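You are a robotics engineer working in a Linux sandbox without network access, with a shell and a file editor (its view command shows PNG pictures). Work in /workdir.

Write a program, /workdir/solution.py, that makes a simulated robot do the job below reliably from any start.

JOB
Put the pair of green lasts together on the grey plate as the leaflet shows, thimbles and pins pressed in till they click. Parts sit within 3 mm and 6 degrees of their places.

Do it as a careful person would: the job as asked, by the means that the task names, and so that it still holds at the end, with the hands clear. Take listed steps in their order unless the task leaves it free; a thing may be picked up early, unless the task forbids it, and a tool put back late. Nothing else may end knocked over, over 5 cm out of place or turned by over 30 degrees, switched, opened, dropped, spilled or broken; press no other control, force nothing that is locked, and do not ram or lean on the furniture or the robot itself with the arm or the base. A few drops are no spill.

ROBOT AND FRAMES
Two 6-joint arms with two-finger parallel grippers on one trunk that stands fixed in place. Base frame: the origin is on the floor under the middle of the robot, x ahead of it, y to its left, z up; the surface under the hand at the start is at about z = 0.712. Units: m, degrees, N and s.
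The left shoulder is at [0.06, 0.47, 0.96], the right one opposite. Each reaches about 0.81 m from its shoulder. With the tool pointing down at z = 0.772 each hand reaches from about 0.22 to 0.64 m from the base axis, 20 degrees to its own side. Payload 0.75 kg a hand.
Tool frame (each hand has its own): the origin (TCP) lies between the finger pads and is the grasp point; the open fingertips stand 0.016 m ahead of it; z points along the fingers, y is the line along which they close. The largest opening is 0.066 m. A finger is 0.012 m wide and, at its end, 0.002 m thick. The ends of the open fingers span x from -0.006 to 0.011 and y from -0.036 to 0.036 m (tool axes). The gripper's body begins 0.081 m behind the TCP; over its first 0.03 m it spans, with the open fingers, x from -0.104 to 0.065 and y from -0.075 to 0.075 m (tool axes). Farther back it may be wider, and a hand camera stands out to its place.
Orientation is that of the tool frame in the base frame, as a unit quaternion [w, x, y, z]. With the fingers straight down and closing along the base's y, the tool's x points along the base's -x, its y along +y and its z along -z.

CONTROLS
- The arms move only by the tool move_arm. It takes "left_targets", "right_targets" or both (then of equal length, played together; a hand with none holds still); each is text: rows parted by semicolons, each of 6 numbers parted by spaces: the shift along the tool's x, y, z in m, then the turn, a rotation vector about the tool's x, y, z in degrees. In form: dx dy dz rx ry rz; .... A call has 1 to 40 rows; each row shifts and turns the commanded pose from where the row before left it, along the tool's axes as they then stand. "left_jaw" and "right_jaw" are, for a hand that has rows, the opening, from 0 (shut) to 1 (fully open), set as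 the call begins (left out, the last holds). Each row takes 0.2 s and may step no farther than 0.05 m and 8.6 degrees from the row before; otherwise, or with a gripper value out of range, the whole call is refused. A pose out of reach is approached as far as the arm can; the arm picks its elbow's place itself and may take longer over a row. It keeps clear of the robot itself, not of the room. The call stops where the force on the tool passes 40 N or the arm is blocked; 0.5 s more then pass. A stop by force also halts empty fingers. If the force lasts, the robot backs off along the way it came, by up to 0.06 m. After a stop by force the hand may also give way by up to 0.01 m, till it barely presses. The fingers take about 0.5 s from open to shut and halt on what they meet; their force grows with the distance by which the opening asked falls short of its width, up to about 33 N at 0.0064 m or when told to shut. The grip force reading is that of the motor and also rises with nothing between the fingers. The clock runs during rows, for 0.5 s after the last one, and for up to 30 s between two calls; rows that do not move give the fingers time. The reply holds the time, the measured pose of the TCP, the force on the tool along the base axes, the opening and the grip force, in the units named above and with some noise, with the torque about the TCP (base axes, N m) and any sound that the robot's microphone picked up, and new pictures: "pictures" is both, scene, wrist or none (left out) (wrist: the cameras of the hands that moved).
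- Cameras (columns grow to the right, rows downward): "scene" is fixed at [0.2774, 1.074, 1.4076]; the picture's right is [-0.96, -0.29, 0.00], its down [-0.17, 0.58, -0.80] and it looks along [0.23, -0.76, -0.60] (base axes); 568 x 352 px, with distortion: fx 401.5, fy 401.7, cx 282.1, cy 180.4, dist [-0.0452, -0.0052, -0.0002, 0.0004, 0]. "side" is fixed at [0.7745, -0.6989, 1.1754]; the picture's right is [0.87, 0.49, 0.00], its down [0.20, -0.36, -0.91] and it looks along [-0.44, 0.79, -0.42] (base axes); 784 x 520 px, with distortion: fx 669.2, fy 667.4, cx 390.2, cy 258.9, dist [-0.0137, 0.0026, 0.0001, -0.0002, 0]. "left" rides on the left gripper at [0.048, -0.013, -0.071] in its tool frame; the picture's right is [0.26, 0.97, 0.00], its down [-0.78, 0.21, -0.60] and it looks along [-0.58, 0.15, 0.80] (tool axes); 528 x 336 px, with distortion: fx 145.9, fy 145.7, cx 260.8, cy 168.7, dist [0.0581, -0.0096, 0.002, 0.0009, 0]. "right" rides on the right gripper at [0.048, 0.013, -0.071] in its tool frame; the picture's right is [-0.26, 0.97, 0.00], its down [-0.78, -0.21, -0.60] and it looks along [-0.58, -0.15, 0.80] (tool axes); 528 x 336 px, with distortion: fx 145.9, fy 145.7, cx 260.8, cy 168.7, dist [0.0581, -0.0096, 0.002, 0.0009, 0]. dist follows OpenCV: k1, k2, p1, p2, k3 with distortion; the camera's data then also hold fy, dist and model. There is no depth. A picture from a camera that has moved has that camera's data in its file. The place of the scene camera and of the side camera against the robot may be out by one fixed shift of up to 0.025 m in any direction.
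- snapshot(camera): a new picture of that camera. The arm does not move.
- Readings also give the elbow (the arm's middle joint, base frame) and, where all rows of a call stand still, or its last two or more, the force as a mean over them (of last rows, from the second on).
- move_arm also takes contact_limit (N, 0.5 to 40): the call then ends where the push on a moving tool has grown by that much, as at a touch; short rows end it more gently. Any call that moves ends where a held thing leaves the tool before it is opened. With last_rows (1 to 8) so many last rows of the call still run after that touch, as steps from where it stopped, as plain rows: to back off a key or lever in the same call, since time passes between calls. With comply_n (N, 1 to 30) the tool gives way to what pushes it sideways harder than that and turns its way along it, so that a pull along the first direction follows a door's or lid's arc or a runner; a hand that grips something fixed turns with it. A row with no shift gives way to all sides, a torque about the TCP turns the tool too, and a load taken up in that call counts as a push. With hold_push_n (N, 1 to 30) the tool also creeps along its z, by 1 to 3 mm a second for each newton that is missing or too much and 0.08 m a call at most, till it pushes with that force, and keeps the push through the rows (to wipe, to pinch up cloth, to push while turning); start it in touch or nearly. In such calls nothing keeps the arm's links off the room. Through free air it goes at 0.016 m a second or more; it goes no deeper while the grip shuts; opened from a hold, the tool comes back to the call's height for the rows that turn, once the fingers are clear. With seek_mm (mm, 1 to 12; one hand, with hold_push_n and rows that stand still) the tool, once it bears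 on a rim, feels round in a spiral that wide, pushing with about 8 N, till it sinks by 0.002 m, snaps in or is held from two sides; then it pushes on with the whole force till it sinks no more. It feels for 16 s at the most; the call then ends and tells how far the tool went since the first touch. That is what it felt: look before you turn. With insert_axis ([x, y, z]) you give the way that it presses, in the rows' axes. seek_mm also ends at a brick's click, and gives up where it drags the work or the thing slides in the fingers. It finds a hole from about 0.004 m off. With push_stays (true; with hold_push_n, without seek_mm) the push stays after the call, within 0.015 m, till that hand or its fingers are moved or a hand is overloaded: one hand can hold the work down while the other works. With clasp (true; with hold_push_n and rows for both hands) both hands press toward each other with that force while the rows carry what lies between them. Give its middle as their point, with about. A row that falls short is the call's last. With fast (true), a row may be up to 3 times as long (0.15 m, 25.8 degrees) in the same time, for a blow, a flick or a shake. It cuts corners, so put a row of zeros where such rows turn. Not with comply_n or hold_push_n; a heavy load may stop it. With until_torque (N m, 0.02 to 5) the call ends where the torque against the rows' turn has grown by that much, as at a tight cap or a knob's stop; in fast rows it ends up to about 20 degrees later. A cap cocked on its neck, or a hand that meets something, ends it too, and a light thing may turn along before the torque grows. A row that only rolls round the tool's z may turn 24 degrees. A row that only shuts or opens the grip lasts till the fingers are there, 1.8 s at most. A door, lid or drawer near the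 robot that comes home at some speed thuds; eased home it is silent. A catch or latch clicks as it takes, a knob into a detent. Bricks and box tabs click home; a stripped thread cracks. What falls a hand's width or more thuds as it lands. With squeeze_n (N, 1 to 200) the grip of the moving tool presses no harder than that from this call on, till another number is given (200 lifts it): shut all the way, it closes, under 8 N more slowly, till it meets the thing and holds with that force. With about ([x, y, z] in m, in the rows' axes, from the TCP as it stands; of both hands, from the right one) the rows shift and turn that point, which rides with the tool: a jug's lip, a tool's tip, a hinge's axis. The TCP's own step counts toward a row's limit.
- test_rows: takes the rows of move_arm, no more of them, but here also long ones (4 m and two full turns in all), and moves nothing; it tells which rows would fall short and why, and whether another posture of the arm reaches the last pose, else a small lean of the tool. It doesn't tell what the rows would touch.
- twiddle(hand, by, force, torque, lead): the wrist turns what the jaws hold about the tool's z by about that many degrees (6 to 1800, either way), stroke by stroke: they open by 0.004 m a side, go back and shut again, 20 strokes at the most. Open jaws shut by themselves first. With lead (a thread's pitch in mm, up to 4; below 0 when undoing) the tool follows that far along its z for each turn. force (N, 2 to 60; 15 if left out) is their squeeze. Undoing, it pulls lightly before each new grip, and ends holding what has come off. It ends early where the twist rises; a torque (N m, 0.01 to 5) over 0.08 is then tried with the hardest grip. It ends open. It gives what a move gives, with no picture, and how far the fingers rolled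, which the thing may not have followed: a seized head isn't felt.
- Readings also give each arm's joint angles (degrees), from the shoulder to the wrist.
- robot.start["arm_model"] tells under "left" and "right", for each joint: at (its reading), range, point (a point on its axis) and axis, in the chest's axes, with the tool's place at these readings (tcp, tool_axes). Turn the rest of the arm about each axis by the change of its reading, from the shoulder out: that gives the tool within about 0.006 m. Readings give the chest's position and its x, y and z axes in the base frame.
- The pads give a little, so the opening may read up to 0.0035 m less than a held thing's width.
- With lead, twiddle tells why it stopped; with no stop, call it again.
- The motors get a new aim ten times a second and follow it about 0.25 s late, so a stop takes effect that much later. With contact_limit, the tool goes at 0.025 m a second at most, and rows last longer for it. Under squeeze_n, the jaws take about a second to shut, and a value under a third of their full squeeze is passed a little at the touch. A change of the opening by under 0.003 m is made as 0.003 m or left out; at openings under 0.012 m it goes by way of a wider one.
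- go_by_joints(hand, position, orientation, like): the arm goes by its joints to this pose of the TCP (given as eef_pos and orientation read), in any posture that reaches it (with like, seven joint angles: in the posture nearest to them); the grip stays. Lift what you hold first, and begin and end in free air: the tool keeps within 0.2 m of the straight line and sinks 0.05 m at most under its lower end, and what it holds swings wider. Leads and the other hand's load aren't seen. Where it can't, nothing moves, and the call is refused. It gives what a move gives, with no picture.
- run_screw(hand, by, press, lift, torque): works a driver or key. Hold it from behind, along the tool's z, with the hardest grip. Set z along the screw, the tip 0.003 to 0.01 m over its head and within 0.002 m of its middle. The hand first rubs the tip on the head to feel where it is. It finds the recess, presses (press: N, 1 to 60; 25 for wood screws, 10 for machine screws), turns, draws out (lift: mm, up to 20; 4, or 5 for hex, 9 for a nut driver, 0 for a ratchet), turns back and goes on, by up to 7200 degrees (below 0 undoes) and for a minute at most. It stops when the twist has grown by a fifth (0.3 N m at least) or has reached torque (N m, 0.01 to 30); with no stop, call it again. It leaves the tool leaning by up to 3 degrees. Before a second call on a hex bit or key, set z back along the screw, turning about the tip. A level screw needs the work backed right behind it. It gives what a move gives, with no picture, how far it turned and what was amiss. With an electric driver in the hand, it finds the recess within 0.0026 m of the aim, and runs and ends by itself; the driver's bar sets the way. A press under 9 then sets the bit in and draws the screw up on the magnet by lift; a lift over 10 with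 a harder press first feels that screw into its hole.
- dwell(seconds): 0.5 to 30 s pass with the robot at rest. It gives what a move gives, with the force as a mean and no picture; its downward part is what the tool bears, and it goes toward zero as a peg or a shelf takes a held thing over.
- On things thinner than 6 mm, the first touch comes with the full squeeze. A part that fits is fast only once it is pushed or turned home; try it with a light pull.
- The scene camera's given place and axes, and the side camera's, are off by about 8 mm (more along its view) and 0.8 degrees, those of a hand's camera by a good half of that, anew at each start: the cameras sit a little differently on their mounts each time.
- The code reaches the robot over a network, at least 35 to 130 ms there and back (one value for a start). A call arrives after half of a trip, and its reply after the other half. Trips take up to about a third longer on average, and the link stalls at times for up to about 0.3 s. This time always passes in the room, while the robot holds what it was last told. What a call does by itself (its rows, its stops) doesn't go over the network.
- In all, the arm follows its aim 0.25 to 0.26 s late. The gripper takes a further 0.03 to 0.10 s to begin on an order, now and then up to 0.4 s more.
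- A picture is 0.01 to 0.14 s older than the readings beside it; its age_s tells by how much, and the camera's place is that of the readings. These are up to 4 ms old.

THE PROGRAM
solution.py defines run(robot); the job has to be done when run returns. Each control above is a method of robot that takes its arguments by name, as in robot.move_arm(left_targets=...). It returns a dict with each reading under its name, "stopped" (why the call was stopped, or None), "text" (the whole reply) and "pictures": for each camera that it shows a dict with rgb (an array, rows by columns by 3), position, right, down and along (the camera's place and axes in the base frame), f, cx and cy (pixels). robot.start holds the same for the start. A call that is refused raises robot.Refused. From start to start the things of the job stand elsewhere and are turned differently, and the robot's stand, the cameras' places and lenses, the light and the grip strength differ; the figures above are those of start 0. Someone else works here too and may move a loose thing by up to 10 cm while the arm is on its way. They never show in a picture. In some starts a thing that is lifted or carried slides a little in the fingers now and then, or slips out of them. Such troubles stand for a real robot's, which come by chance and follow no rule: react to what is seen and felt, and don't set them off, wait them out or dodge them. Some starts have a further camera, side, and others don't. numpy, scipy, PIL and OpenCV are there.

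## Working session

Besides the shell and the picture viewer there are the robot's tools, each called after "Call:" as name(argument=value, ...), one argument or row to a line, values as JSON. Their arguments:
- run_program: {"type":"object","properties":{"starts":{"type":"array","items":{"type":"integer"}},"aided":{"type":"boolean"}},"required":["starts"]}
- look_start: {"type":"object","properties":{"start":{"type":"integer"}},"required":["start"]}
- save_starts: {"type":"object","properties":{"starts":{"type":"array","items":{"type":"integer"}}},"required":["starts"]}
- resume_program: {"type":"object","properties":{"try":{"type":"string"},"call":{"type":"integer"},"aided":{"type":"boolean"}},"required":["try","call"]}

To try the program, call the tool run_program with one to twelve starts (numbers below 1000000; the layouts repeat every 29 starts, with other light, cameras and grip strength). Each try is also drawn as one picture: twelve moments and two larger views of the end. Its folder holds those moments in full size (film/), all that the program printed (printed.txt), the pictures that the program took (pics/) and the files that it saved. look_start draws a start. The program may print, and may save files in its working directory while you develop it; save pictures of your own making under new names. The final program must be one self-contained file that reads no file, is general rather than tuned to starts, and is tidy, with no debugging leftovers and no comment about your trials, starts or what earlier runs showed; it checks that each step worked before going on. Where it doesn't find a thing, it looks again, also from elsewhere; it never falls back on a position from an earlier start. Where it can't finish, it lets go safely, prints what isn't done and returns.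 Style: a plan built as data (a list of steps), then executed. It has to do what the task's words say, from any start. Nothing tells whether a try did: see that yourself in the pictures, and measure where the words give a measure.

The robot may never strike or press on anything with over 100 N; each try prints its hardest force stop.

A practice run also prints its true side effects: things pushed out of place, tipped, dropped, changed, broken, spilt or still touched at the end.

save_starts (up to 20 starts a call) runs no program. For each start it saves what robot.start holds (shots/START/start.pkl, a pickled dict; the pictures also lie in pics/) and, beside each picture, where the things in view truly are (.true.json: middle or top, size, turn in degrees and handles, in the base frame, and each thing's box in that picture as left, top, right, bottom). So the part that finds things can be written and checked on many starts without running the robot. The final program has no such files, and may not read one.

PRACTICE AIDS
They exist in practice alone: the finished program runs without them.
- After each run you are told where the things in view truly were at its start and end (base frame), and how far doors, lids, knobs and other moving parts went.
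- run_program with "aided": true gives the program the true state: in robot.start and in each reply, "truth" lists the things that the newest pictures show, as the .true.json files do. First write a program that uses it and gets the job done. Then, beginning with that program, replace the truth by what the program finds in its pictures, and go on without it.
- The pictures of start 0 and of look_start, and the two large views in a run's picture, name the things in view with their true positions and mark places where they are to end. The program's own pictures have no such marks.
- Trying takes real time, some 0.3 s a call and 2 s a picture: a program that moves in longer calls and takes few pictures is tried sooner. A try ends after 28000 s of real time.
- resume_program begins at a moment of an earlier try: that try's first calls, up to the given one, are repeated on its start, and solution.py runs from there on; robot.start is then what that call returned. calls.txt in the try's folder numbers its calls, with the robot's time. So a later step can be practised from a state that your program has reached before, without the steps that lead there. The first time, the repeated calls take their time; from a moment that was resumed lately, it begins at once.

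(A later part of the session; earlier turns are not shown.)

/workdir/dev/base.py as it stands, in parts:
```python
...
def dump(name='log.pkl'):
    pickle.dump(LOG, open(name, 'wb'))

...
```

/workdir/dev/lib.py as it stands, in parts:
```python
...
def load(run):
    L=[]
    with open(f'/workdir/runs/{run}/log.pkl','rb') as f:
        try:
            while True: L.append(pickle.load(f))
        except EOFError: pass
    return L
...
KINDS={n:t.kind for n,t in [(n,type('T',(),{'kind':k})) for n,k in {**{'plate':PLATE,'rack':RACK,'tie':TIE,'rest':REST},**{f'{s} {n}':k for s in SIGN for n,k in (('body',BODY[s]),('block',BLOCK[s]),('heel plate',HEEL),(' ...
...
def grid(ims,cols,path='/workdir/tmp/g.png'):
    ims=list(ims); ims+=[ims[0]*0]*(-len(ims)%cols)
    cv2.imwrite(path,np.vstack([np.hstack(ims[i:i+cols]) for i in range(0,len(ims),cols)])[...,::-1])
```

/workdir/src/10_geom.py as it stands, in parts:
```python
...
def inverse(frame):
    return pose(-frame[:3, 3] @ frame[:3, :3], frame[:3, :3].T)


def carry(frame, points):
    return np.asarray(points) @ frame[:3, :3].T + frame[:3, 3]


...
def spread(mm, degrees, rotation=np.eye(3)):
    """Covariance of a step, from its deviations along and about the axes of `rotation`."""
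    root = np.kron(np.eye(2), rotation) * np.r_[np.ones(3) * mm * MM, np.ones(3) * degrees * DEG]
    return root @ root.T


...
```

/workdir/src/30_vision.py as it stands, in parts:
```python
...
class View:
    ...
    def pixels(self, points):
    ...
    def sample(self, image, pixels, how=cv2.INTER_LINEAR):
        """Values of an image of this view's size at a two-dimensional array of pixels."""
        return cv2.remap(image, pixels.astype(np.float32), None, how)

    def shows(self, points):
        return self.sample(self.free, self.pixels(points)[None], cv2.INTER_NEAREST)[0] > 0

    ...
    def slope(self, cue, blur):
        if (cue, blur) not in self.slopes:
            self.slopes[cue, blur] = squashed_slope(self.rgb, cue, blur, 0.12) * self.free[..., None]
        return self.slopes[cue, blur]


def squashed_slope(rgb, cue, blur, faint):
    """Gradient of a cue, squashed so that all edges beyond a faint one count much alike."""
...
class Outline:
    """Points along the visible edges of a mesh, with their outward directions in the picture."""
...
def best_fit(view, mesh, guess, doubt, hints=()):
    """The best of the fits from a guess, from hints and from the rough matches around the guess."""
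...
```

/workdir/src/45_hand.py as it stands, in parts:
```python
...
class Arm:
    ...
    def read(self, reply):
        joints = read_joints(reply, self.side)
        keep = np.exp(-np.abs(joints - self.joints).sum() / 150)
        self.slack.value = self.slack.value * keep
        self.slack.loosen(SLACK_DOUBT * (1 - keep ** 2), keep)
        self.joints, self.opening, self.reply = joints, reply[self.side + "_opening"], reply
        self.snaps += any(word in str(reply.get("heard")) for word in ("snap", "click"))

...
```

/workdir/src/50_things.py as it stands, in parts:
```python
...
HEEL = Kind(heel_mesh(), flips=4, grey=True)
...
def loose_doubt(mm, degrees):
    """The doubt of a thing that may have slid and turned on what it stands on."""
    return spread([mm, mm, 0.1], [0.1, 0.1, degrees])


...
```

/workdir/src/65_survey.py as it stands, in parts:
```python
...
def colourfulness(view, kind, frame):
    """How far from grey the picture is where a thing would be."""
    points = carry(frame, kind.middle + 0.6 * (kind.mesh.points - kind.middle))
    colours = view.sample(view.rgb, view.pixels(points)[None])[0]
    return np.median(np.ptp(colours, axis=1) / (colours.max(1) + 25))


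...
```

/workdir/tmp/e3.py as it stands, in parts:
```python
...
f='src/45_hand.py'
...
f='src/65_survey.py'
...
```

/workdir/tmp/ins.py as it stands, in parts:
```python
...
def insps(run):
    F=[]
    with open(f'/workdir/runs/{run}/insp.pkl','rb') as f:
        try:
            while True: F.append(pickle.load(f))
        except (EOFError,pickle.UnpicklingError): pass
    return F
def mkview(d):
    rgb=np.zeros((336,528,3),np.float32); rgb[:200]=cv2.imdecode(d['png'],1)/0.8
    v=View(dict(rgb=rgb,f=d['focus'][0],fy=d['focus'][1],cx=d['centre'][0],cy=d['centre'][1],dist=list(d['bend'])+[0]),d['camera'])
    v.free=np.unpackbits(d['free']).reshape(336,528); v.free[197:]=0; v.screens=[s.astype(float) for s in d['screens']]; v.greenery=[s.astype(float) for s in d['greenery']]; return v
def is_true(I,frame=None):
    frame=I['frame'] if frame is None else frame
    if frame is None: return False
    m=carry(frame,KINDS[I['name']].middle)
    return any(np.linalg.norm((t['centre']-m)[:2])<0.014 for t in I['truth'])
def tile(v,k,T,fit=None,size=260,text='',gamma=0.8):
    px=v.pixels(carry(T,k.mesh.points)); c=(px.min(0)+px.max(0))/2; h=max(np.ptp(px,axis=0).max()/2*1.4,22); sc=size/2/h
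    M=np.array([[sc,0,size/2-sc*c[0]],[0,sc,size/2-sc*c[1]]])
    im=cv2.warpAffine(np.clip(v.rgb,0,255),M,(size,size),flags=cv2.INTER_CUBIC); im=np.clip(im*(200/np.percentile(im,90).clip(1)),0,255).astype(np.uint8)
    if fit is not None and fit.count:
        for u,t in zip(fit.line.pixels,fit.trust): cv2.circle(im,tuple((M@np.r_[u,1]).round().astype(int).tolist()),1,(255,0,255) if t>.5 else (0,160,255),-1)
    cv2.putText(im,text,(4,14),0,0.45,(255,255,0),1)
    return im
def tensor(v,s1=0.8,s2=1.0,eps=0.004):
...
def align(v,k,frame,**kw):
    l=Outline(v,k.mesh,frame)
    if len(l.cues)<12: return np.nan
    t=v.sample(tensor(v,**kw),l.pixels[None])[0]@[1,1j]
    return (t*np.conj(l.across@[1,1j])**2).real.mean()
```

```bash
cd /workdir; cat > tmp/i3.py <<'E'
exec(open('/workdir/tmp/ins.py').read())
def chroma(c): return (c-c.mean(-1,keepdims=True))/(c.max(-1,keepdims=True)+25)
def feats(v,k,f):
    l=Outline(v,k.mesh,f.frame)
    if len(l.cues)<12 or not f.count: return None
    D=dict(q=f.quality,s=f.surprise,n=f.count,c=colourfulness(v,k,f.frame))
    for nm,kw in (('a',{}),('a2',dict(eps=0.002)),('a3',dict(eps=0.008)),('a4',dict(s1=0.6,s2=0.7)),('a5',dict(s1=1.2,s2=1.0,eps=.003))): D[nm]=align(v,k,f.frame,**kw)
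    for nm,blur,faint in (('g',1,0.12),('g2',1,0.04),('g3',1,0.02)):
        sl=squashed_slope(v.rgb,0,blur,faint); t=v.sample(sl,l.pixels[None])[0]@[1,1j]; D[nm]=((t*np.conj(l.across@[1,1j]))**2).real.mean()
    m=np.zeros(v.free.shape,np.uint8); cv2.fillConvexPoly(m,cv2.convexHull(v.pixels(carry(f.frame,k.mesh.points)).round().astype(np.int32)),1)
    out=cv2.distanceTransform(1-m,cv2.DIST_L2,3); e=np.ones_like(m); p=l.pixels.round().astype(int); e[p[:,1].clip(0,335),p[:,0].clip(0,527)]=0; de=cv2.distanceTransform(e,cv2.DIST_L2,3)
    ring=(out>3)&(out<8)&(v.free>0); inner=(m>0)&(de>2.5)&(v.free>0)
    mag=np.linalg.norm(v.slope(0,1),axis=2)
    D['ring']=mag[ring].mean() if ring.any() else .3; D['ringmed']=np.median(mag[ring]) if ring.any() else .3; D['inner']=mag[inner].mean() if inner.any() else .3
    col=v.rgb[ring]; D['cring']=np.median(np.ptp(col,axis=1)/(col.max(1)+25)) if ring.any() else .1
    ins=v.rgb[(m>0)&(v.free>0)]
    D['cvar']=chroma(ins).std(0).mean(); D['cvarring']=chroma(col).std(0).mean() if ring.any() else 0
    D['lum']=np.log((np.median(ins.mean(1))+25)/(np.median(col.mean(1))+25)) if ring.any() else 0
    return D
run=sys.argv[1]; O=[]
for i,I in enumerate(insps(run)):
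    k=KINDS[I['name']]
    if I['frame'] is None or not k.grey: continue
    V=[]
    for d in I['views']:
        v=mkview(d)
        if v.shows(carry(I['frame'],k.mesh.points)).mean()<=0.7: V.append(None); continue
        V.append(feats(v,k,best_fit(v,k.mesh,I['frame'],loose_doubt(3,10)/5+spread(.8,.3))))
    O.append(dict(run=run,i=i,kind='H' if k is HEEL else 'T',true=is_true(I),mark=I['mark'],V=V,at=I['frame'][:2,3]))
pickle.dump(O,open(f'/workdir/tmp/f_{run}.pkl','wb'))
E
ls runs | grep -E '^03[789]' | OMP_NUM_THREADS=1 xargs -P2 -n1 python3 tmp/i3.py
cat > tmp/i4.py <<'E'
import pickle,glob,numpy as np
np.set_printoptions(precision=2,suppress=True,linewidth=200)
O=[o for f in sorted(glob.glob('/workdir/tmp/f_0*.pkl')) for o in pickle.load(open(f,'rb')) if any(o['V'])]
for kind in 'HT':
    print(kind,sum(o['true'] for o in O if o['kind']==kind),sum(not o['true'] for o in O if o['kind']==kind))
    for key in ['mark']+list(next(v for v in O[0]['V'] if v)):
        g=lambda o:o['mark'] if key=='mark' else np.mean([v[key] for v in o['V'] if v])
        T=np.array([g(o) for o in O if o['kind']==kind and o['true']]); F=np.array([g(o) for o in O if o['kind']==kind and not o['true']])
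        print(f'{key:9s}',np.percentile(T,[0,10,50,90,100]),np.percentile(F,[0,10,50,90,100]),f"d' {(T.mean()-F.mean())/np.sqrt((T.var()+F.var())/2):.1f}")
E
python3 tmp/i4.py
```

```text
H 26 60
mark      [0.51 0.57 0.7  0.74 0.77] [0.29 0.36 0.43 0.5  0.55] d' 4.0
q         [0.54 0.64 0.74 0.78 0.81] [0.21 0.36 0.47 0.55 0.78] d' 3.2
s         [0.38 0.49 1.55 3.28 4.53] [ 0.07  0.31  1.75  3.5  19.61] d' -0.2
n         [ 79.25  87.58 107.   108.62 111.  ] [ 20.    63.38  92.46 109.75 116.  ] d' 0.9
c         [0.05 0.05 0.12 0.16 0.22] [0.01 0.06 0.14 0.22 0.43] d' -0.5
a         [0.41 0.55 0.67 0.75 0.77] [0.03 0.15 0.32 0.5  0.9 ] d' 2.7
a2        [0.41 0.56 0.68 0.75 0.77] [0.02 0.14 0.33 0.5  0.9 ] d' 2.7
a3        [0.39 0.53 0.66 0.73 0.74] [0.04 0.13 0.32 0.49 0.9 ] d' 2.6
a4        [0.41 0.56 0.69 0.76 0.78] [0.06 0.15 0.33 0.51 0.9 ] d' 2.8
a5        [0.4  0.55 0.66 0.74 0.77] [0.   0.12 0.33 0.5  0.91] d' 2.6
g         [0.16 0.26 0.41 0.49 0.59] [0.05 0.11 0.25 0.38 0.75] d' 1.1
g2        [0.3  0.43 0.59 0.68 0.7 ] [0.07 0.18 0.3  0.46 0.85] d' 2.1
g3        [0.35 0.47 0.63 0.72 0.74] [0.07 0.17 0.34 0.5  0.88] d' 2.4
ring      [0.09 0.14 0.24 0.38 0.4 ] [0.12 0.28 0.37 0.51 0.64] d' -1.6
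ringmed   [0.07 0.08 0.19 0.34 0.4 ] [0.06 0.15 0.29 0.51 0.73] d' -0.9
inner     [0.2  0.21 0.25 0.29 0.32] [0.11 0.24 0.35 0.48 0.61] d' -1.2
cring     [0.01 0.01 0.06 0.19 0.24] [0.02 0.08 0.16 0.21 0.31] d' -1.0
cvar      [0.01 0.01 0.01 0.02 0.02] [0.01 0.01 0.02 0.05 0.09] d' -1.3
cvarring  [0.   0.01 0.02 0.03 0.05] [0.01 0.02 0.04 0.08 0.13] d' -1.5
lum       [-0.44 -0.33 -0.27 -0.12  0.4 ] [-0.58 -0.34  0.1   0.55  0.64] d' -1.2
T 24 48
mark      [0.66 0.7  0.74 0.77 0.78] [0.35 0.4  0.49 0.54 0.6 ] d' 5.3
q         [0.71 0.73 0.77 0.81 0.82] [0.32 0.4  0.55 0.69 0.8 ] d' 2.8
s         [0.15 0.21 0.43 1.42 1.95] [0.09 0.67 2.01 5.13 7.26] d' -1.4
n         [42.   50.3  72.25 79.4  81.25] [21.33 34.98 49.96 66.46 76.33] d' 1.5
c         [0.03 0.07 0.09 0.14 0.23] [0.01 0.04 0.15 0.29 0.37] d' -0.8
a         [0.47 0.56 0.61 0.66 0.73] [0.08 0.18 0.31 0.48 0.65] d' 3.0
a2        [0.48 0.56 0.62 0.66 0.73] [0.08 0.18 0.3  0.48 0.65] d' 3.0
a3        [0.47 0.55 0.61 0.64 0.73] [0.08 0.17 0.31 0.48 0.65] d' 2.9
a4        [0.5  0.59 0.65 0.69 0.76] [0.09 0.19 0.31 0.49 0.66] d' 3.3
a5        [0.47 0.54 0.59 0.63 0.71] [0.07 0.18 0.3  0.48 0.65] d' 2.7
g         [0.32 0.37 0.45 0.56 0.62] [0.07 0.13 0.24 0.38 0.61] d' 2.2
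g2        [0.49 0.52 0.59 0.68 0.74] [0.1  0.17 0.31 0.44 0.67] d' 3.0
g3        [0.53 0.54 0.62 0.69 0.76] [0.1  0.18 0.32 0.45 0.68] d' 3.1
ring      [0.19 0.26 0.39 0.46 0.62] [0.18 0.31 0.4  0.55 0.59] d' -0.3
ringmed   [0.13 0.15 0.32 0.39 0.64] [0.04 0.2  0.34 0.55 0.66] d' -0.3
inner     [0.36 0.46 0.59 0.64 0.67] [0.23 0.28 0.4  0.61 0.83] d' 1.2
cring     [0.01 0.02 0.06 0.11 0.19] [0.03 0.07 0.17 0.25 0.34] d' -1.7
cvar      [0.01 0.01 0.02 0.02 0.03] [0.01 0.02 0.03 0.05 0.07] d' -1.5
cvarring  [0.01 0.01 0.02 0.03 0.05] [0.01 0.02 0.05 0.09 0.1 ] d' -1.8
lum       [-0.38 -0.31 -0.21 -0.06  0.19] [-0.48 -0.35 -0.01  0.19  0.41] d' -0.9
```

```bash
cd /workdir; cat > tmp/i5.py <<'E'
import pickle,glob,numpy as np,itertools
np.set_printoptions(precision=2,suppress=True,linewidth=200)
O=[o for f in sorted(glob.glob('/workdir/tmp/f_0*.pkl')) for o in pickle.load(open(f,'rb')) if any(o['V'])]
def mark(o,f,nv=4,prior=(0.12,0.3)):
    m=[f(v) for v in o['V'][:nv] if v]; return (sum(m)+prior[0])/(len(m)+prior[1])
def rep(name,f,**kw):
    s=f'{name:34s}'
    for kind in 'HT':
        for nv in (2,4):
            T=np.array([mark(o,f,nv,**kw) for o in O if o['kind']==kind and o['true']]); F=np.array([mark(o,f,nv,**kw) for o in O if o['kind']==kind and not o['true']])
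            s+=f" {kind}{nv} {np.sort(T)[:3]} {np.sort(F)[:-4:-1]} {(T.mean()-F.mean())/np.sqrt((T.var()+F.var())/2):.1f}"
    print(s.replace('0.','.'))
if __name__=='__main__':
    for o in O:
        if o['true'] and o['mark']<.66 or not o['true'] and o['mark']>.52: print(o['run'],o['i'],o['kind'],int(o['true']),f"{o['mark']:.2f}",*[np.array([v[k] if v else 0 for v in o['V']]) for k in ('q','a4','c','cvar','n')])
    t=lambda v:max(v['c']-.13,0)
    rep('old',lambda v:v['q']-.003*v['s']-t(v))
    rep('qa',lambda v:(v['q']+v['a4'])/2-.003*v['s']-t(v))
    rep('qa cvar',lambda v:(v['q']+v['a4'])/2-.003*v['s']-3*v['cvar']+.04)
    rep('qa cvar t/2',lambda v:(v['q']+v['a4'])/2-.003*v['s']-3*v['cvar']+.04-t(v)/2)
    rep('qa cvar t/2 n',lambda v:(v['q']+v['a4'])/2*v['n']/(v['n']+10)-.003*v['s']-3*v['cvar']+.1-t(v)/2)
    rep('qa cvar t/2 n ring',lambda v:(v['q']+v['a4'])/2*v['n']/(v['n']+10)-.003*v['s']-3*v['cvar']+.17-t(v)/2-.2*v['ring'])
    rep('qa t/2 n ring',lambda v:(v['q']+v['a4'])/2*v['n']/(v['n']+10)-.003*v['s']+.17-t(v)/2-.3*v['ring'])
E
python3 tmp/i5.py
```

```text
037_start135 0 H 1 0.51 [0.76 0.56 0.23 0.62] [0.73 0.49 0.01 0.41] [0.16 0.15 0.02 0.17] [0.01 0.01 0.02 0.01] [82 79 80 78]
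037_start135 1 H 1 0.53 [0.77 0.64 0.23 0.61] [ 0.71  0.57 -0.03  0.46] [0.16 0.15 0.03 0.17] [0.01 0.01 0.02 0.01] [83 77 79 78]
038_start137 0 H 1 0.61 [0.65 0.69 0.79 0.64] [0.65 0.61 0.76 0.59] [0.19 0.22 0.22 0.2 ] [0.01 0.01 0.01 0.01] [117 103  99 105]
038_start137 2 H 1 0.55 [0.6  0.62 0.73 0.66] [0.61 0.55 0.75 0.62] [0.19 0.24 0.22 0.24] [0.01 0.01 0.01 0.01] [112 104 105 108]
039_start145 8 T 0 0.60 [0.   0.   0.57 0.69] [0.   0.   0.37 0.16] [0.   0.   0.09 0.15] [0.   0.   0.04 0.04] [ 0  0 77 38]
039_start145 11 T 0 0.59 [0.   0.   0.   0.71] [0.   0.   0.   0.45] [0.  0.  0.  0.2] [0.   0.   0.   0.03] [ 0  0  0 39]
039_start147 8 T 0 0.53 [0.71 0.61 0.58 0.65] [0.73 0.32 0.19 0.2 ] [0.33 0.14 0.15 0.15] [0.06 0.04 0.04 0.06] [30 43 64 37]
039_start147 10 T 0 0.54 [0.58 0.55 0.48 0.62] [ 0.07  0.19 -0.01  0.13] [0.05 0.06 0.13 0.15] [0.02 0.02 0.02 0.02] [47 34 39 50]
039_start150 3 T 0 0.59 [0.82 0.66 0.61 0.68] [0.82 0.58 0.52 0.36] [0.41 0.01 0.   0.16] [0.06 0.03 0.03 0.05] [24 66 67 36]
039_start154 9 T 0 0.53 [0.   0.61 0.71 0.8 ] [0.   0.27 0.1  0.45] [0.   0.27 0.26 0.27] [0.   0.05 0.04 0.06] [ 0 30 30 21]
039_start154 11 T 0 0.54 [0.54 0.55 0.   0.58] [0.25 0.15 0.   0.23] [0.12 0.12 0.   0.12] [0.01 0.01 0.   0.03] [49 56  0 39]
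039_start157 2 H 1 0.61 [0.75 0.61 0.69 0.6 ] [0.68 0.51 0.68 0.45] [0.11 0.19 0.16 0.19] [0.01 0.02 0.02 0.01] [109 105 109 107]
039_start157 6 H 0 0.52 [0.66 0.52 0.55] [0.32 0.23 0.32] [0.17 0.17 0.17] [0.02 0.01 0.01] [124 105 114]
039_start157 11 T 0 0.54 [0.59 0.58 0.   0.67] [0.32 0.06 0.   0.24] [0.18 0.16 0.   0.21] [0.03 0.03 0.   0.04] [61 69  0 52]
039_start160 9 T 0 0.54 [0.63 0.55 0.   0.66] [0.34 0.33 0.   0.37] [0.15 0.16 0.   0.19] [0.02 0.02 0.   0.02] [63 67  0 57]
039_start162 0 H 1 0.59 [0.56 0.65 0.71 0.58] [0.56 0.47 0.65 0.45] [0.11 0.16 0.17 0.12] [0.01 0.01 0.01 0.01] [107 103 109 104]
039_start162 9 T 0 0.54 [0.   0.58 0.63 0.45] [0.   0.45 0.37 0.37] [0.   0.02 0.16 0.04] [0.   0.04 0.05 0.06] [ 0 41 53 58]
039_start162 11 T 0 0.53 [0.   0.56 0.47 0.58] [0.   0.36 0.48 0.34] [0.   0.01 0.1  0.01] [0.   0.05 0.05 0.05] [ 0 48 60 49]
039_start164 2 H 1 0.63 [0.76 0.64 0.6 ] [0.69 0.57 0.48] [0.15 0.13 0.14] [0.01 0.01 0.01] [82 92 89]
039_start164 8 T 0 0.53 [0.66 0.55 0.48 0.62] [ 0.27  0.15 -0.2   0.31] [0.14 0.15 0.14 0.14] [0.06 0.04 0.06 0.07] [40 43 32 37]
039_start164 11 T 0 0.54 [0.76 0.63 0.68] [0.56 0.3  0.58] [0.31 0.24 0.32] [0.05 0.06 0.06] [15 33 16]
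039_start166 10 T 0 0.55 [0.   0.   0.83 0.39] [ 0.    0.    0.68 -0.06] [0.   0.   0.25 0.11] [0.   0.   0.03 0.03] [ 0  0 19 77]
039_start169 2 H 0 0.55 [0.66 0.7  0.78 0.11] [ 0.72  0.76  0.72 -0.02] [0.07 0.07 0.17 0.01] [0.02 0.01 0.02 0.03] [ 93  92  90 105]
old                                H2 [.5  .56 .56] [.65 .54 .53] 3.6 H4 [.51 .53 .54] [.54 .52 .51] 3.8 T2 [.63 .66 .67] [.57 .57 .56] 4.5 T4 [.66 .68 .69] [.59 .58 .58] 4.5
qa                                 H2 [.49 .52 .55] [.67 .56 .52] 3.7 H4 [.45 .47 .53] [.56 .53 .51] 3.8 T2 [.58 .61 .62] [.54 .52 .5 ] 4.8 T4 [.61 .62 .62] [.53 .49 .48] 5.6
qa cvar                            H2 [.54 .57 .59] [.72 .66 .55] 3.4 H4 [.48 .49 .57] [.72 .54 .53] 3.6 T2 [.57 .58 .58] [.57 .57 .53] 3.5 T4 [.59 .61 .61] [.57 .52 .5 ] 4.1
qa cvar t/2                        H2 [.54 .54 .57] [.66 .61 .54] 3.6 H4 [.47 .48 .56] [.61 .53 .52] 3.8 T2 [.56 .58 .58] [.52 .51 .48] 4.2 T4 [.59 .61 .61] [.48 .48 .47] 5.1
qa cvar t/2 n                      H2 [.54 .55 .58] [.66 .55 .5 ] 3.8 H4 [.47 .49 .57] [.55 .53 .52] 3.9 T2 [.53 .55 .57] [.52 .42 .42] 4.7 T4 [.53 .57 .6 ] [.47 .42 .42] 5.7
qa cvar t/2 n ring                 H2 [.53 .54 .58] [.7  .54 .5 ] 3.9 H4 [.49 .5  .57] [.57 .53 .52] 4.0 T2 [.52 .56 .56] [.47 .43 .42] 4.9 T4 [.55 .55 .58] [.43 .42 .42] 6.1
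qa t/2 n ring                      H2 [.52 .53 .58] [.74 .53 .5 ] 3.9 H4 [.49 .51 .56] [.61 .52 .51] 4.0 T2 [.54 .58 .59] [.52 .46 .46] 5.2 T4 [.55 .58 .59] [.5  .44 .44] 6.2
```

```bash
cd /workdir; cat > tmp/i6.py <<'E'
from i5 import *
import i5
for o in O:
    if o['run']=='039_start169' and o['i']==2: o['true']=True; o['V']=o['V'][:3]
    if o['run']=='037_start135' and o['true']: o['V'][2]=None
t=lambda v:max(v['c']-.13,0)
rep('old',lambda v:v['q']-.003*v['s']-t(v))
rep('qa',lambda v:(v['q']+v['a4'])/2-.003*v['s']-t(v))
for wt,wc,wr,n0 in [(0.5,0,0,10),(0.5,3,0,10),(0,3,0,10),(0,5,0,10),(0,3,.2,10),(0,0,.3,10),(.3,3,0,20),(.3,3,.2,20),(.3,0,.2,20)]:
    rep(f't{wt} c{wc} r{wr} n{n0}',lambda v:(v['q']+v['a4'])/2*v['n']/(v['n']+n0)-.003*v['s']-wc*(v['cvar']-.01)+.006*n0-t(v)*wt-wr*(v['ring']-.3))
f=lambda v:(v['q']+v['a4'])/2*v['n']/(v['n']+10)-.003*v['s']-3*(v['cvar']-.01)+.06
for o in O:
    if not o['true'] and max(mark(o,f),mark(o,f,2))>.47: print(o['run'],o['i'],o['kind'],f"{mark(o,f):.2f}",o['at'],*[np.array([v[k] if v else 0 for v in o['V']]) for k in ('q','a4','c','n')])
E
cd tmp; python3 i6.py
```

```text
old                                H2 [.5  .56 .56] [.54 .53 .52] 3.9 H4 [.54 .59 .59] [.52 .51 .51] 4.4 T2 [.63 .66 .67] [.57 .57 .56] 4.5 T4 [.66 .68 .69] [.59 .58 .58] 4.5
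qa                                 H2 [.49 .52 .55] [.56 .52 .49] 4.1 H4 [.53 .55 .55] [.56 .51 .49] 4.5 T2 [.58 .61 .62] [.54 .52 .5 ] 4.8 T4 [.61 .62 .62] [.53 .49 .48] 5.6
t.5 c0 r0 n10                     H2 [.53 .54 .58] [.54 .5  .49] 4.5 H4 [.56 .57 .58] [.54 .51 .48] 4.8 T2 [.55 .56 .59] [.51 .51 .49] 5.0 T4 [.55 .58 .61] [.5  .48 .47] 5.8
t.5 c3 r0 n10                     H2 [.53 .54 .57] [.54 .5  .49] 4.1 H4 [.56 .56 .57] [.54 .51 .46] 4.5 T2 [.52 .54 .56] [.51 .42 .41] 4.7 T4 [.52 .56 .59] [.46 .42 .41] 5.7
t0 c3 r0 n10                       H2 [.54 .57 .58] [.55 .52 .5 ] 4.1 H4 [.57 .58 .59] [.55 .52 .52] 4.4 T2 [.52 .54 .56] [.51 .48 .46] 4.1 T4 [.52 .57 .59] [.47 .46 .45] 4.9
t0 c5 r0 n10                       H2 [.54 .57 .57] [.55 .5  .49] 3.7 H4 [.57 .58 .58] [.55 .52 .48] 4.1 T2 [.51 .52 .53] [.51 .44 .41] 3.9 T4 [.5  .56 .57] [.47 .45 .41] 4.6
t0 c3 r.2 n10                     H2 [.53 .55 .59] [.53 .5  .5 ] 4.3 H4 [.56 .58 .59] [.52 .51 .5 ] 4.7 T2 [.51 .54 .54] [.47 .46 .42] 4.4 T4 [.53 .54 .56] [.43 .42 .42] 5.4
t0 c0 r.3 n10                     H2 [.52 .54 .59] [.55 .53 .51] 4.3 H4 [.55 .57 .6 ] [.55 .51 .51] 4.6 T2 [.53 .56 .57] [.56 .49 .49] 4.3 T4 [.54 .56 .57] [.52 .47 .46] 5.2
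t.3 c3 r0 n20                     H2 [.56 .57 .59] [.56 .51 .51] 4.1 H4 [.58 .58 .6 ] [.56 .53 .49] 4.4 T2 [.51 .51 .55] [.51 .43 .41] 4.6 T4 [.5  .55 .58] [.47 .42 .41] 5.4
t.3 c3 r.2 n20                   H2 [.54 .54 .59] [.54 .5  .5 ] 4.3 H4 [.57 .58 .59] [.54 .52 .49] 4.7 T2 [.49 .52 .54] [.46 .42 .4 ] 4.8 T4 [.51 .52 .56] [.42 .41 .41] 5.9
t.3 c0 r.2 n20                   H2 [.54 .54 .59] [.54 .51 .51] 4.6 H4 [.57 .57 .59] [.54 .52 .5 ] 4.9 T2 [.52 .54 .58] [.49 .46 .46] 5.3 T4 [.54 .54 .58] [.48 .44 .44] 6.3
039_start145 4 H 0.55 [0.34 0.03] [0.53 0.56 0.52 0.52] [0.51 0.61 0.5  0.58] [0.15 0.13 0.16 0.16] [115 106 106 112]
039_start145 5 H 0.52 [0.34 0.04] [0.56 0.57 0.49 0.56] [0.4  0.56 0.52 0.58] [0.15 0.15 0.15 0.17] [ 67  93 127  95]
039_start147 4 H 0.48 [ 0.37 -0.02] [0.54 0.57 0.48 0.51] [0.44 0.55 0.42 0.39] [0.2  0.17 0.18 0.18] [104 106 108 107]
039_start150 3 T 0.45 [ 0.43 -0.38] [0.82 0.66 0.61 0.68] [0.82 0.58 0.52 0.36] [0.41 0.01 0.   0.16] [24 66 67 36]
039_start152 4 H 0.45 [0.34 0.08] [0.57 0.5  0.   0.5 ] [0.35 0.45 0.   0.29] [0.18 0.18 0.   0.19] [ 70 125   0  76]
039_start164 4 H 0.39 [0.34 0.21] [0.85 0.42 0.44 0.45] [0.93 0.47 0.27 0.51] [0.45 0.14 0.15 0.16] [33 85 95 84]
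039_start166 5 H 0.44 [ 0.21 -0.16] [0.   0.59 0.45 0.6 ] [0.   0.42 0.27 0.33] [0.   0.14 0.14 0.1 ] [  0 109 107  76]
039_start172 5 H 0.37 [ 0.59 -0.34] [0.   0.53 0.45 0.  ] [0.   0.53 0.06 0.  ] [0.   0.22 0.21 0.  ] [  0 108  76   0]
039_start172 7 H 0.52 [ 0.49 -0.25] [0.75 0.81 0.   0.  ] [0.87 0.93 0.   0.  ] [0.36 0.4  0.   0.  ] [19 21  0  0]
039_start172 11 T 0.46 [0.27 0.18] [0.   0.64 0.42 0.61] [0.   0.48 0.38 0.4 ] [0.   0.14 0.04 0.13] [ 0 70 59 70]
```

```bash
cd /workdir; cat > tmp/i1.py <<'E'
exec(open('/workdir/tmp/ins.py').read())
ims=[]
for a in sys.argv[1:]:
    run,i=a.split(':'); I=insps(run)[int(i)]; k=KINDS[I['name']]
    for d in (I['views']*2)[:4]:
        v=mkview(d); f=best_fit(v,k.mesh,I['frame'],loose_doubt(3,10)/5+spread(.8,.3))
        ims.append(tile(v,k,f.frame,f,size=220,text=f"q{f.quality:.2f} s{f.surprise:.0f} c{colourfulness(v,k,f.frame):.2f} {is_true(I)}"))
grid(ims,4)
E
python3 tmp/i1.py 039_start145:4 039_start147:4 039_start162:0 039_start157:2
```

```text
(no output)
```

View /workdir/tmp/g.png

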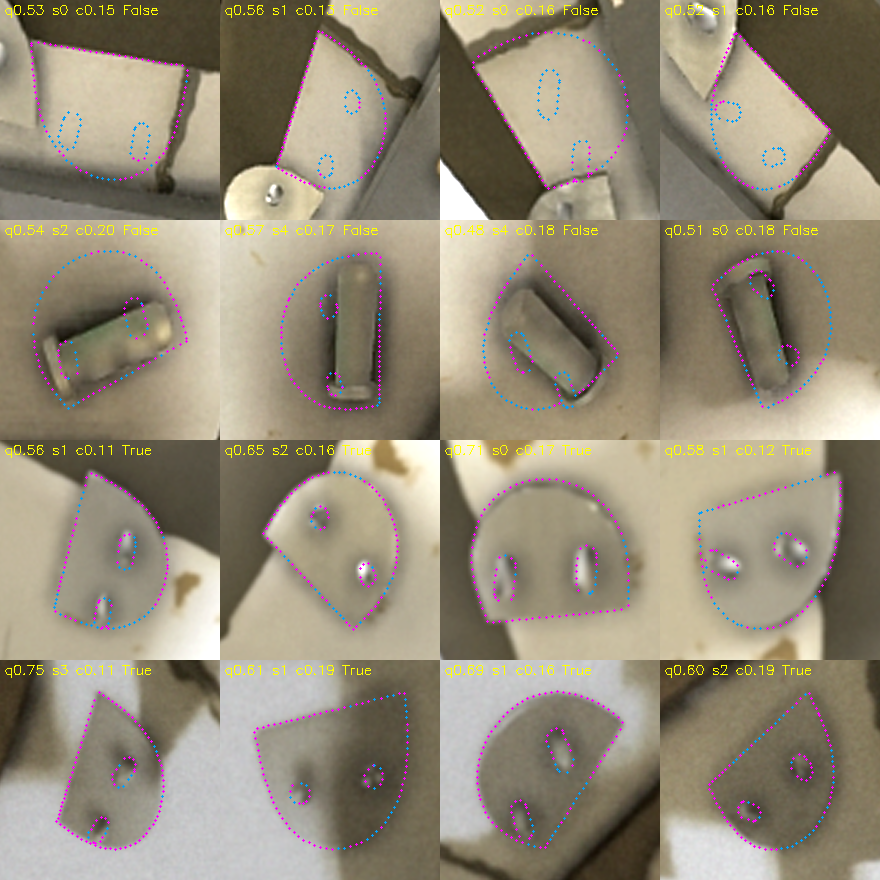

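```bash
cd /workdir; python3 - <<'E'
s=open('/workdir/tmp/i3.py').read()
s=s.replace("    return D\n","""    L=f.line; D2=dict(P=carry(inverse(f.frame),L.points)-k.middle,trust=f.trust)
    t=v.sample(tensor(v,s1=.6,s2=.7),L.pixels[None])[0]@[1,1j]; D2['al']=(t*np.conj(L.across@[1,1j])**2).real
    t=v.sample(squashed_slope(v.rgb,0,1,0.02),L.pixels[None])[0]@[1,1j]; D2['gl']=((t*np.conj(L.across@[1,1j]))**2).real
    D.update(D2)
    return D
""")
open('/workdir/tmp/i3.py','w').write(s)
E
ls runs | grep -E '^03[789]' | OMP_NUM_THREADS=1 xargs -P2 -n1 python3 tmp/i3.py
cat > tmp/i7.py <<'E'
from i5 import *
for o in O:
    if o['run']=='039_start169' and o['i']==2: o['true']=True; o['V']=o['V'][:3]
    if o['run']=='037_start135' and o['true']: o['V'][2]=None
def rep(name,f):
    s=f'{name:22s}'
    for kind in 'HT':
        for nv in (2,4):
            g=lambda o:(lambda V:f(V) if V else 0)([v for v in o['V'][:nv] if v])
            T=np.array([g(o) for o in O if o['kind']==kind and o['true']]); F=np.array([g(o) for o in O if o['kind']==kind and not o['true']])
            s+=f" {kind}{nv} {np.sort(T)[:3]} {np.median(T):.2f} {np.sort(F)[:-4:-1]} {(T.mean()-F.mean())/np.sqrt((T.var()+F.var())/2):.1f}"
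    print(s.replace('0.','.'))
t=lambda V:np.mean([max(v['c']-.13,0) for v in V]); su=lambda V:np.mean([.003*v['s'] for v in V])
def parts(V,val,prior=3,p0=.5):
    key=np.concatenate([(v['P']>0)@[1,2,4] for v in V]); x=np.concatenate([val(v) for v in V])
    return (np.bincount(key,x,8)+prior*p0)/(np.bincount(key,minlength=8)+prior), x.mean()
if __name__=='__main__':
  for nm,val in (('tr',lambda v:v['trust']),('tr+al',lambda v:(v['trust']+v['al'])/2),('tr*al',lambda v:v['trust']*(1+v['al'])/2),('tr*gl',lambda v:v['trust']*(1+v['gl'])/2)):
    rep(nm+' mean',lambda V:parts(V,val)[1]-su(V))
    rep(nm+' pmean',lambda V:parts(V,val)[0].mean()-su(V))
    rep(nm+' min',lambda V:parts(V,val)[0].min()-su(V))
    rep(nm+' low4',lambda V:np.sort(parts(V,val)[0])[:4].mean()-su(V))
    rep(nm+' low4 p.3',lambda V:np.sort(parts(V,val,p0=.3)[0])[:4].mean()-su(V))
E
cd tmp; python3 i7.py
```

```text
tr mean                H2 [.6  .6  .66] .72 [.77 .61 .59] 3.1 H4 [.62 .65 .65] .73 [.77 .61 .57] 3.8 T2 [.67 .7  .72] .79 [.79 .72 .68] 2.2 T4 [.7  .72 .73] .77 [.79 .71 .69] 3.0
tr pmean               H2 [.53 .56 .6 ] .67 [.55 .54 .54] 3.3 H4 [.58 .59 .61] .67 [.55 .55 .53] 4.2 T2 [.63 .63 .64] .72 [.62 .61 .6 ] 2.3 T4 [.67 .68 .69] .74 [.63 .63 .62] 4.2
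tr min                 H2 [.29 .31 .4 ] .50 [.49 .42 .41] 2.8 H4 [.4  .41 .42] .54 [.49 .47 .41] 3.3 T2 [.37 .47 .5 ] .59 [.5  .49 .49] 2.6 T4 [.47 .5  .5 ] .66 [.55 .5  .5 ] 3.1
tr low4                H2 [.45 .48 .49] .59 [.49 .47 .47] 3.2 H4 [.49 .53 .54] .62 [.49 .49 .47] 3.8 T2 [.52 .55 .55] .67 [.56 .5  .5 ] 2.7 T4 [.6  .6  .62] .72 [.57 .55 .54] 3.8
tr low4 p.3            H2 [.4  .43 .44] .54 [.43 .41 .41] 3.5 H4 [.46 .5  .5 ] .59 [.43 .42 .41] 4.1 T2 [.36 .46 .48] .63 [.5  .47 .43] 3.2 T4 [.5  .58 .58] .69 [.55 .51 .5 ] 4.5
tr+al mean             H2 [.56 .59 .64] .71 [.83 .61 .56] 3.4 H4 [.58 .61 .61] .72 [.83 .57 .55] 3.9 T2 [.62 .64 .65] .73 [.78 .65 .63] 2.7 T4 [.62 .64 .65] .71 [.78 .6  .59] 3.5
tr+al pmean            H2 [.47 .52 .52] .61 [.57 .5  .47] 3.7 H4 [.5  .53 .54] .61 [.57 .51 .5 ] 4.7 T2 [.56 .59 .61] .68 [.54 .54 .53] 2.8 T4 [.6  .64 .64] .70 [.57 .54 .54] 4.9
tr+al min              H2 [.14 .18 .29] .41 [.49 .28 .26] 2.7 H4 [.26 .29 .31] .42 [.49 .42 .28] 3.3 T2 [.18 .18 .29] .45 [.37 .36 .35] 2.7 T4 [.37 .37 .44] .53 [.4  .38 .35] 3.8
tr+al low4             H2 [.36 .37 .37] .50 [.49 .39 .38] 3.3 H4 [.38 .4  .4 ] .49 [.49 .47 .37] 4.0 T2 [.42 .5  .53] .57 [.46 .46 .46] 3.3 T4 [.48 .55 .59] .64 [.47 .46 .46] 4.7
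tr+al low4 p.3         H2 [.3 .3 .3] .44 [.29 .29 .28] 3.6 H4 [.33 .35 .37] .45 [.33 .32 .31] 4.6 T2 [.26 .41 .44] .53 [.33 .32 .3 ] 3.8 T4 [.38 .53 .57] .62 [.43 .37 .35] 5.5
tr*al mean             H2 [.48 .5  .55] .62 [.73 .52 .49] 3.1 H4 [.51 .53 .54] .64 [.73 .52 .48] 3.7 T2 [.56 .56 .59] .68 [.73 .6  .6 ] 2.5 T4 [.58 .58 .59] .65 [.73 .56 .55] 3.3
tr*al pmean            H2 [.43 .44 .48] .55 [.55 .46 .45] 3.2 H4 [.45 .47 .49] .56 [.55 .48 .45] 4.2 T2 [.55 .55 .56] .64 [.53 .53 .51] 2.5 T4 [.57 .57 .59] .65 [.55 .53 .52] 4.4
tr*al min              H2 [.19 .21 .27] .38 [.49 .33 .3 ] 2.3 H4 [.27 .28 .29] .38 [.49 .38 .31] 2.9 T2 [.25 .26 .35] .46 [.38 .37 .37] 2.7 T4 [.37 .4  .41] .50 [.43 .41 .38] 3.7
tr*al low4             H2 [.35 .36 .36] .45 [.49 .39 .38] 3.0 H4 [.37 .37 .38] .45 [.49 .44 .38] 3.6 T2 [.44 .47 .47] .56 [.47 .46 .46] 2.9 T4 [.47 .5  .53] .59 [.47 .47 .46] 4.3
tr*al low4 p.3         H2 [.29 .3  .3 ] .40 [.3  .29 .28] 3.4 H4 [.32 .34 .34] .42 [.31 .3  .3 ] 4.4 T2 [.28 .39 .4 ] .52 [.33 .33 .33] 3.5 T4 [.38 .48 .5 ] .57 [.45 .33 .33] 5.4
tr*gl mean             H2 [.46 .48 .53] .61 [.7  .51 .48] 3.0 H4 [.48 .51 .53] .63 [.7  .51 .47] 3.6 T2 [.53 .55 .56] .68 [.7  .61 .58] 2.5 T4 [.57 .58 .59] .65 [.7  .57 .55] 3.3
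tr*gl pmean            H2 [.41 .42 .47] .53 [.54 .46 .45] 3.0 H4 [.43 .46 .47] .54 [.54 .48 .43] 4.0 T2 [.54 .54 .55] .64 [.52 .52 .51] 2.4 T4 [.56 .57 .58] .64 [.54 .52 .52] 4.2
tr*gl min              H2 [.18 .2  .25] .34 [.49 .33 .32] 2.0 H4 [.25 .26 .27] .34 [.49 .38 .32] 2.5 T2 [.25 .25 .27] .48 [.39 .38 .37] 2.6 T4 [.35 .38 .39] .51 [.43 .41 .38] 3.5
tr*gl low4             H2 [.33 .34 .34] .42 [.49 .38 .37] 2.7 H4 [.35 .35 .36] .43 [.49 .44 .36] 3.3 T2 [.43 .43 .44] .56 [.47 .46 .46] 2.7 T4 [.48 .49 .49] .58 [.47 .47 .46] 4.0
tr*gl low4 p.3         H2 [.27 .28 .28] .37 [.31 .29 .28] 3.0 H4 [.3  .32 .33] .39 [.31 .3  .3 ] 3.9 T2 [.28 .36 .37] .52 [.35 .34 .32] 3.3 T4 [.39 .45 .46] .56 [.45 .32 .32] 5.0
```

```bash
cd /workdir; cat > tmp/i8.py <<'E'
from i7 import *
from scipy.optimize import minimize
def X(V):
    n=sum(v['n'] for v in V); w=[v['n'] for v in V]; A=lambda k:np.average([v[k] for v in V],weights=w)
    p=parts(V,lambda v:v['trust'],p0=.2)[0]
    return dict(q=A('q'),a=A('a4'),g=A('g3'),pmin=p.min(),pmean=p.mean(),t=t(V),ring=A('ring'),cvar=A('cvar'),s=su(V),n=1/(1+n/len(V)/10),inner=A('inner'))
rows=[(o['kind'],o['true'],X(V)) for o in O for nv in (2,4) for V in [[v for v in o['V'][:nv] if v]] if V]
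def fit(keys,kinds='HT'):
    R=[r for r in rows if r[0] in kinds]; A=np.array([[r[2][k] for k in keys] for r in R]); y=np.array([1 if r[1] else -1 for r in R]); sd=A.std(0); Z=np.c_[(A-A.mean(0))/sd,np.ones(len(A))]
    w=minimize(lambda w:np.logaddexp(0,-y*(Z@w)).sum()+0.3*(w[:-1]**2).sum(),np.zeros(Z.shape[1]))
    m=Z@w.x; return w.fun,keys,w.x[:-1]/sd,np.sort(m[y>0])[:4],np.median(m[y>0]),np.sort(m[y<0])[:-5:-1]
K=list(rows[0][2])
for n in (2,3,4,5,6):
    for r in sorted((fit(k) for k in itertools.combinations(K,n)),key=lambda r:r[0])[:4]: print(f'{r[0]:.1f}',*r[1:4],f'{r[4]:.1f}',r[5])
r=fit(('q','t','s')); print(f'{r[0]:.1f}',*r[1:4],f'{r[4]:.1f}',r[5])
E
cd tmp; python3 i8.py
```

```text
22.4 ('a', 'pmean') [12.23 24.66] [-1.1  -1.08 -0.65  0.61] 4.8 [ 1.94  1.57 -0.35 -0.75]
25.0 ('q', 'n') [ 35.9  -43.25] [-0.01  0.04  0.21  0.31] 4.6 [-0.21 -0.38 -0.49 -0.53]
25.1 ('g', 'pmean') [11.48 25.9 ] [-1.64 -1.19 -0.23 -0.19] 4.8 [ 2.06  1.64  0.46 -0.18]
27.3 ('q', 'cvar') [  32.34 -215.11] [-0.34  0.2   0.53  0.83] 3.6 [ 0.98  0.56  0.56 -0.47]
15.7 ('a', 'pmean', 't') [ 15.12  19.54 -25.11] [-1.19 -0.08  0.53  0.7 ] 5.8 [ 0.98 -0.39 -0.57 -1.51]
16.0 ('a', 'pmean', 'cvar') [  13.01   22.6  -121.45] [-0.8   0.23  0.53  0.68] 5.2 [-0.08 -0.18 -0.63 -0.93]
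17.0 ('g', 'pmean', 'cvar') [  13.     24.25 -132.53] [-0.77 -0.25  0.21  0.41] 5.5 [-0.16 -0.51 -0.64 -1.22]
17.4 ('q', 'pmean', 'cvar') [  22.65   18.77 -163.07] [-0.2  -0.14  0.47  1.11] 5.1 [-0.29 -0.41 -0.75 -1.17]
13.4 ('q', 'a', 'pmean', 'cvar') [  13.28    8.99   19.36 -151.15] [0.04 0.52 0.98 1.14] 5.6 [-0.53 -0.85 -1.05 -1.15]
13.7 ('a', 'pmean', 'cvar', 's') [  12.98   23.41 -101.85 -175.01] [0.08 0.31 0.4  1.43] 5.6 [-1.3  -1.46 -1.56 -1.57]
13.8 ('a', 'pmean', 't', 's') [  14.48   21.35  -19.6  -160.02] [-1.21  0.01  0.79  1.06] 6.3 [-0.38 -1.28 -1.65 -1.68]
13.8 ('a', 'pmean', 't', 'cvar') [ 14.37  20.08 -18.24 -79.3 ] [-0.23  0.13  0.39  1.3 ] 5.7 [ 0.04 -0.23 -1.19 -1.29]
11.6 ('q', 'a', 'pmean', 't', 'cvar') [  12.67   10.85   16.21  -16.65 -105.5 ] [-0.34  0.24  1.68  1.75] 6.0 [-0.43 -0.64 -0.74 -1.53]
12.0 ('q', 'a', 'pmean', 'ring', 'cvar') [  12.16    8.09   18.27   -7.51 -145.6 ] [-0.06  0.23  0.59  1.65] 6.0 [-0.71 -0.71 -1.24 -1.57]
12.1 ('q', 'a', 'pmean', 't', 'n') [ 15.37  10.9   14.47 -20.94 -23.25] [-0.48  0.38  0.74  1.2 ] 6.5 [-0.01 -0.85 -1.06 -1.62]
12.1 ('q', 'a', 'pmean', 'cvar', 'n') [  17.19    9.55   15.76 -110.2   -17.01] [0.37 0.39 0.86 0.98] 5.8 [-0.82 -0.98 -1.1  -1.35]
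10.9 ('q', 'a', 'pmean', 't', 'ring', 'cvar') [  12.19   10.09   15.69  -15.01   -6.   -112.02] [-0.44  0.17  1.58  1.63] 6.3 [-0.76 -1.33 -1.55 -1.61]
10.9 ('q', 'a', 'pmean', 't', 'cvar', 's') [  11.11   10.66   17.97  -13.9   -91.83 -111.74] [-0.44  0.31  1.63  1.81] 6.2 [-0.54 -1.42 -1.73 -1.78]
10.9 ('q', 'a', 'pmean', 't', 'cvar', 'n') [ 15.35  10.44  14.95 -14.99 -79.51 -14.04] [0.04 0.48 1.11 1.5 ] 6.2 [-0.75 -0.87 -0.99 -1.5 ]
11.0 ('q', 'a', 'pmean', 'ring', 'cvar', 's') [  10.3     8.56   19.25   -7.59 -118.2  -138.6 ] [-0.1   0.    0.89  1.88] 6.1 [-1.46 -1.59 -1.6  -1.7 ]
30.7 ('q', 't', 's') [ 31.56 -30.5  -95.38] [-3.02 -1.86 -0.73 -0.43] 4.2 [ 1.3   0.66 -0.52 -0.54]
```

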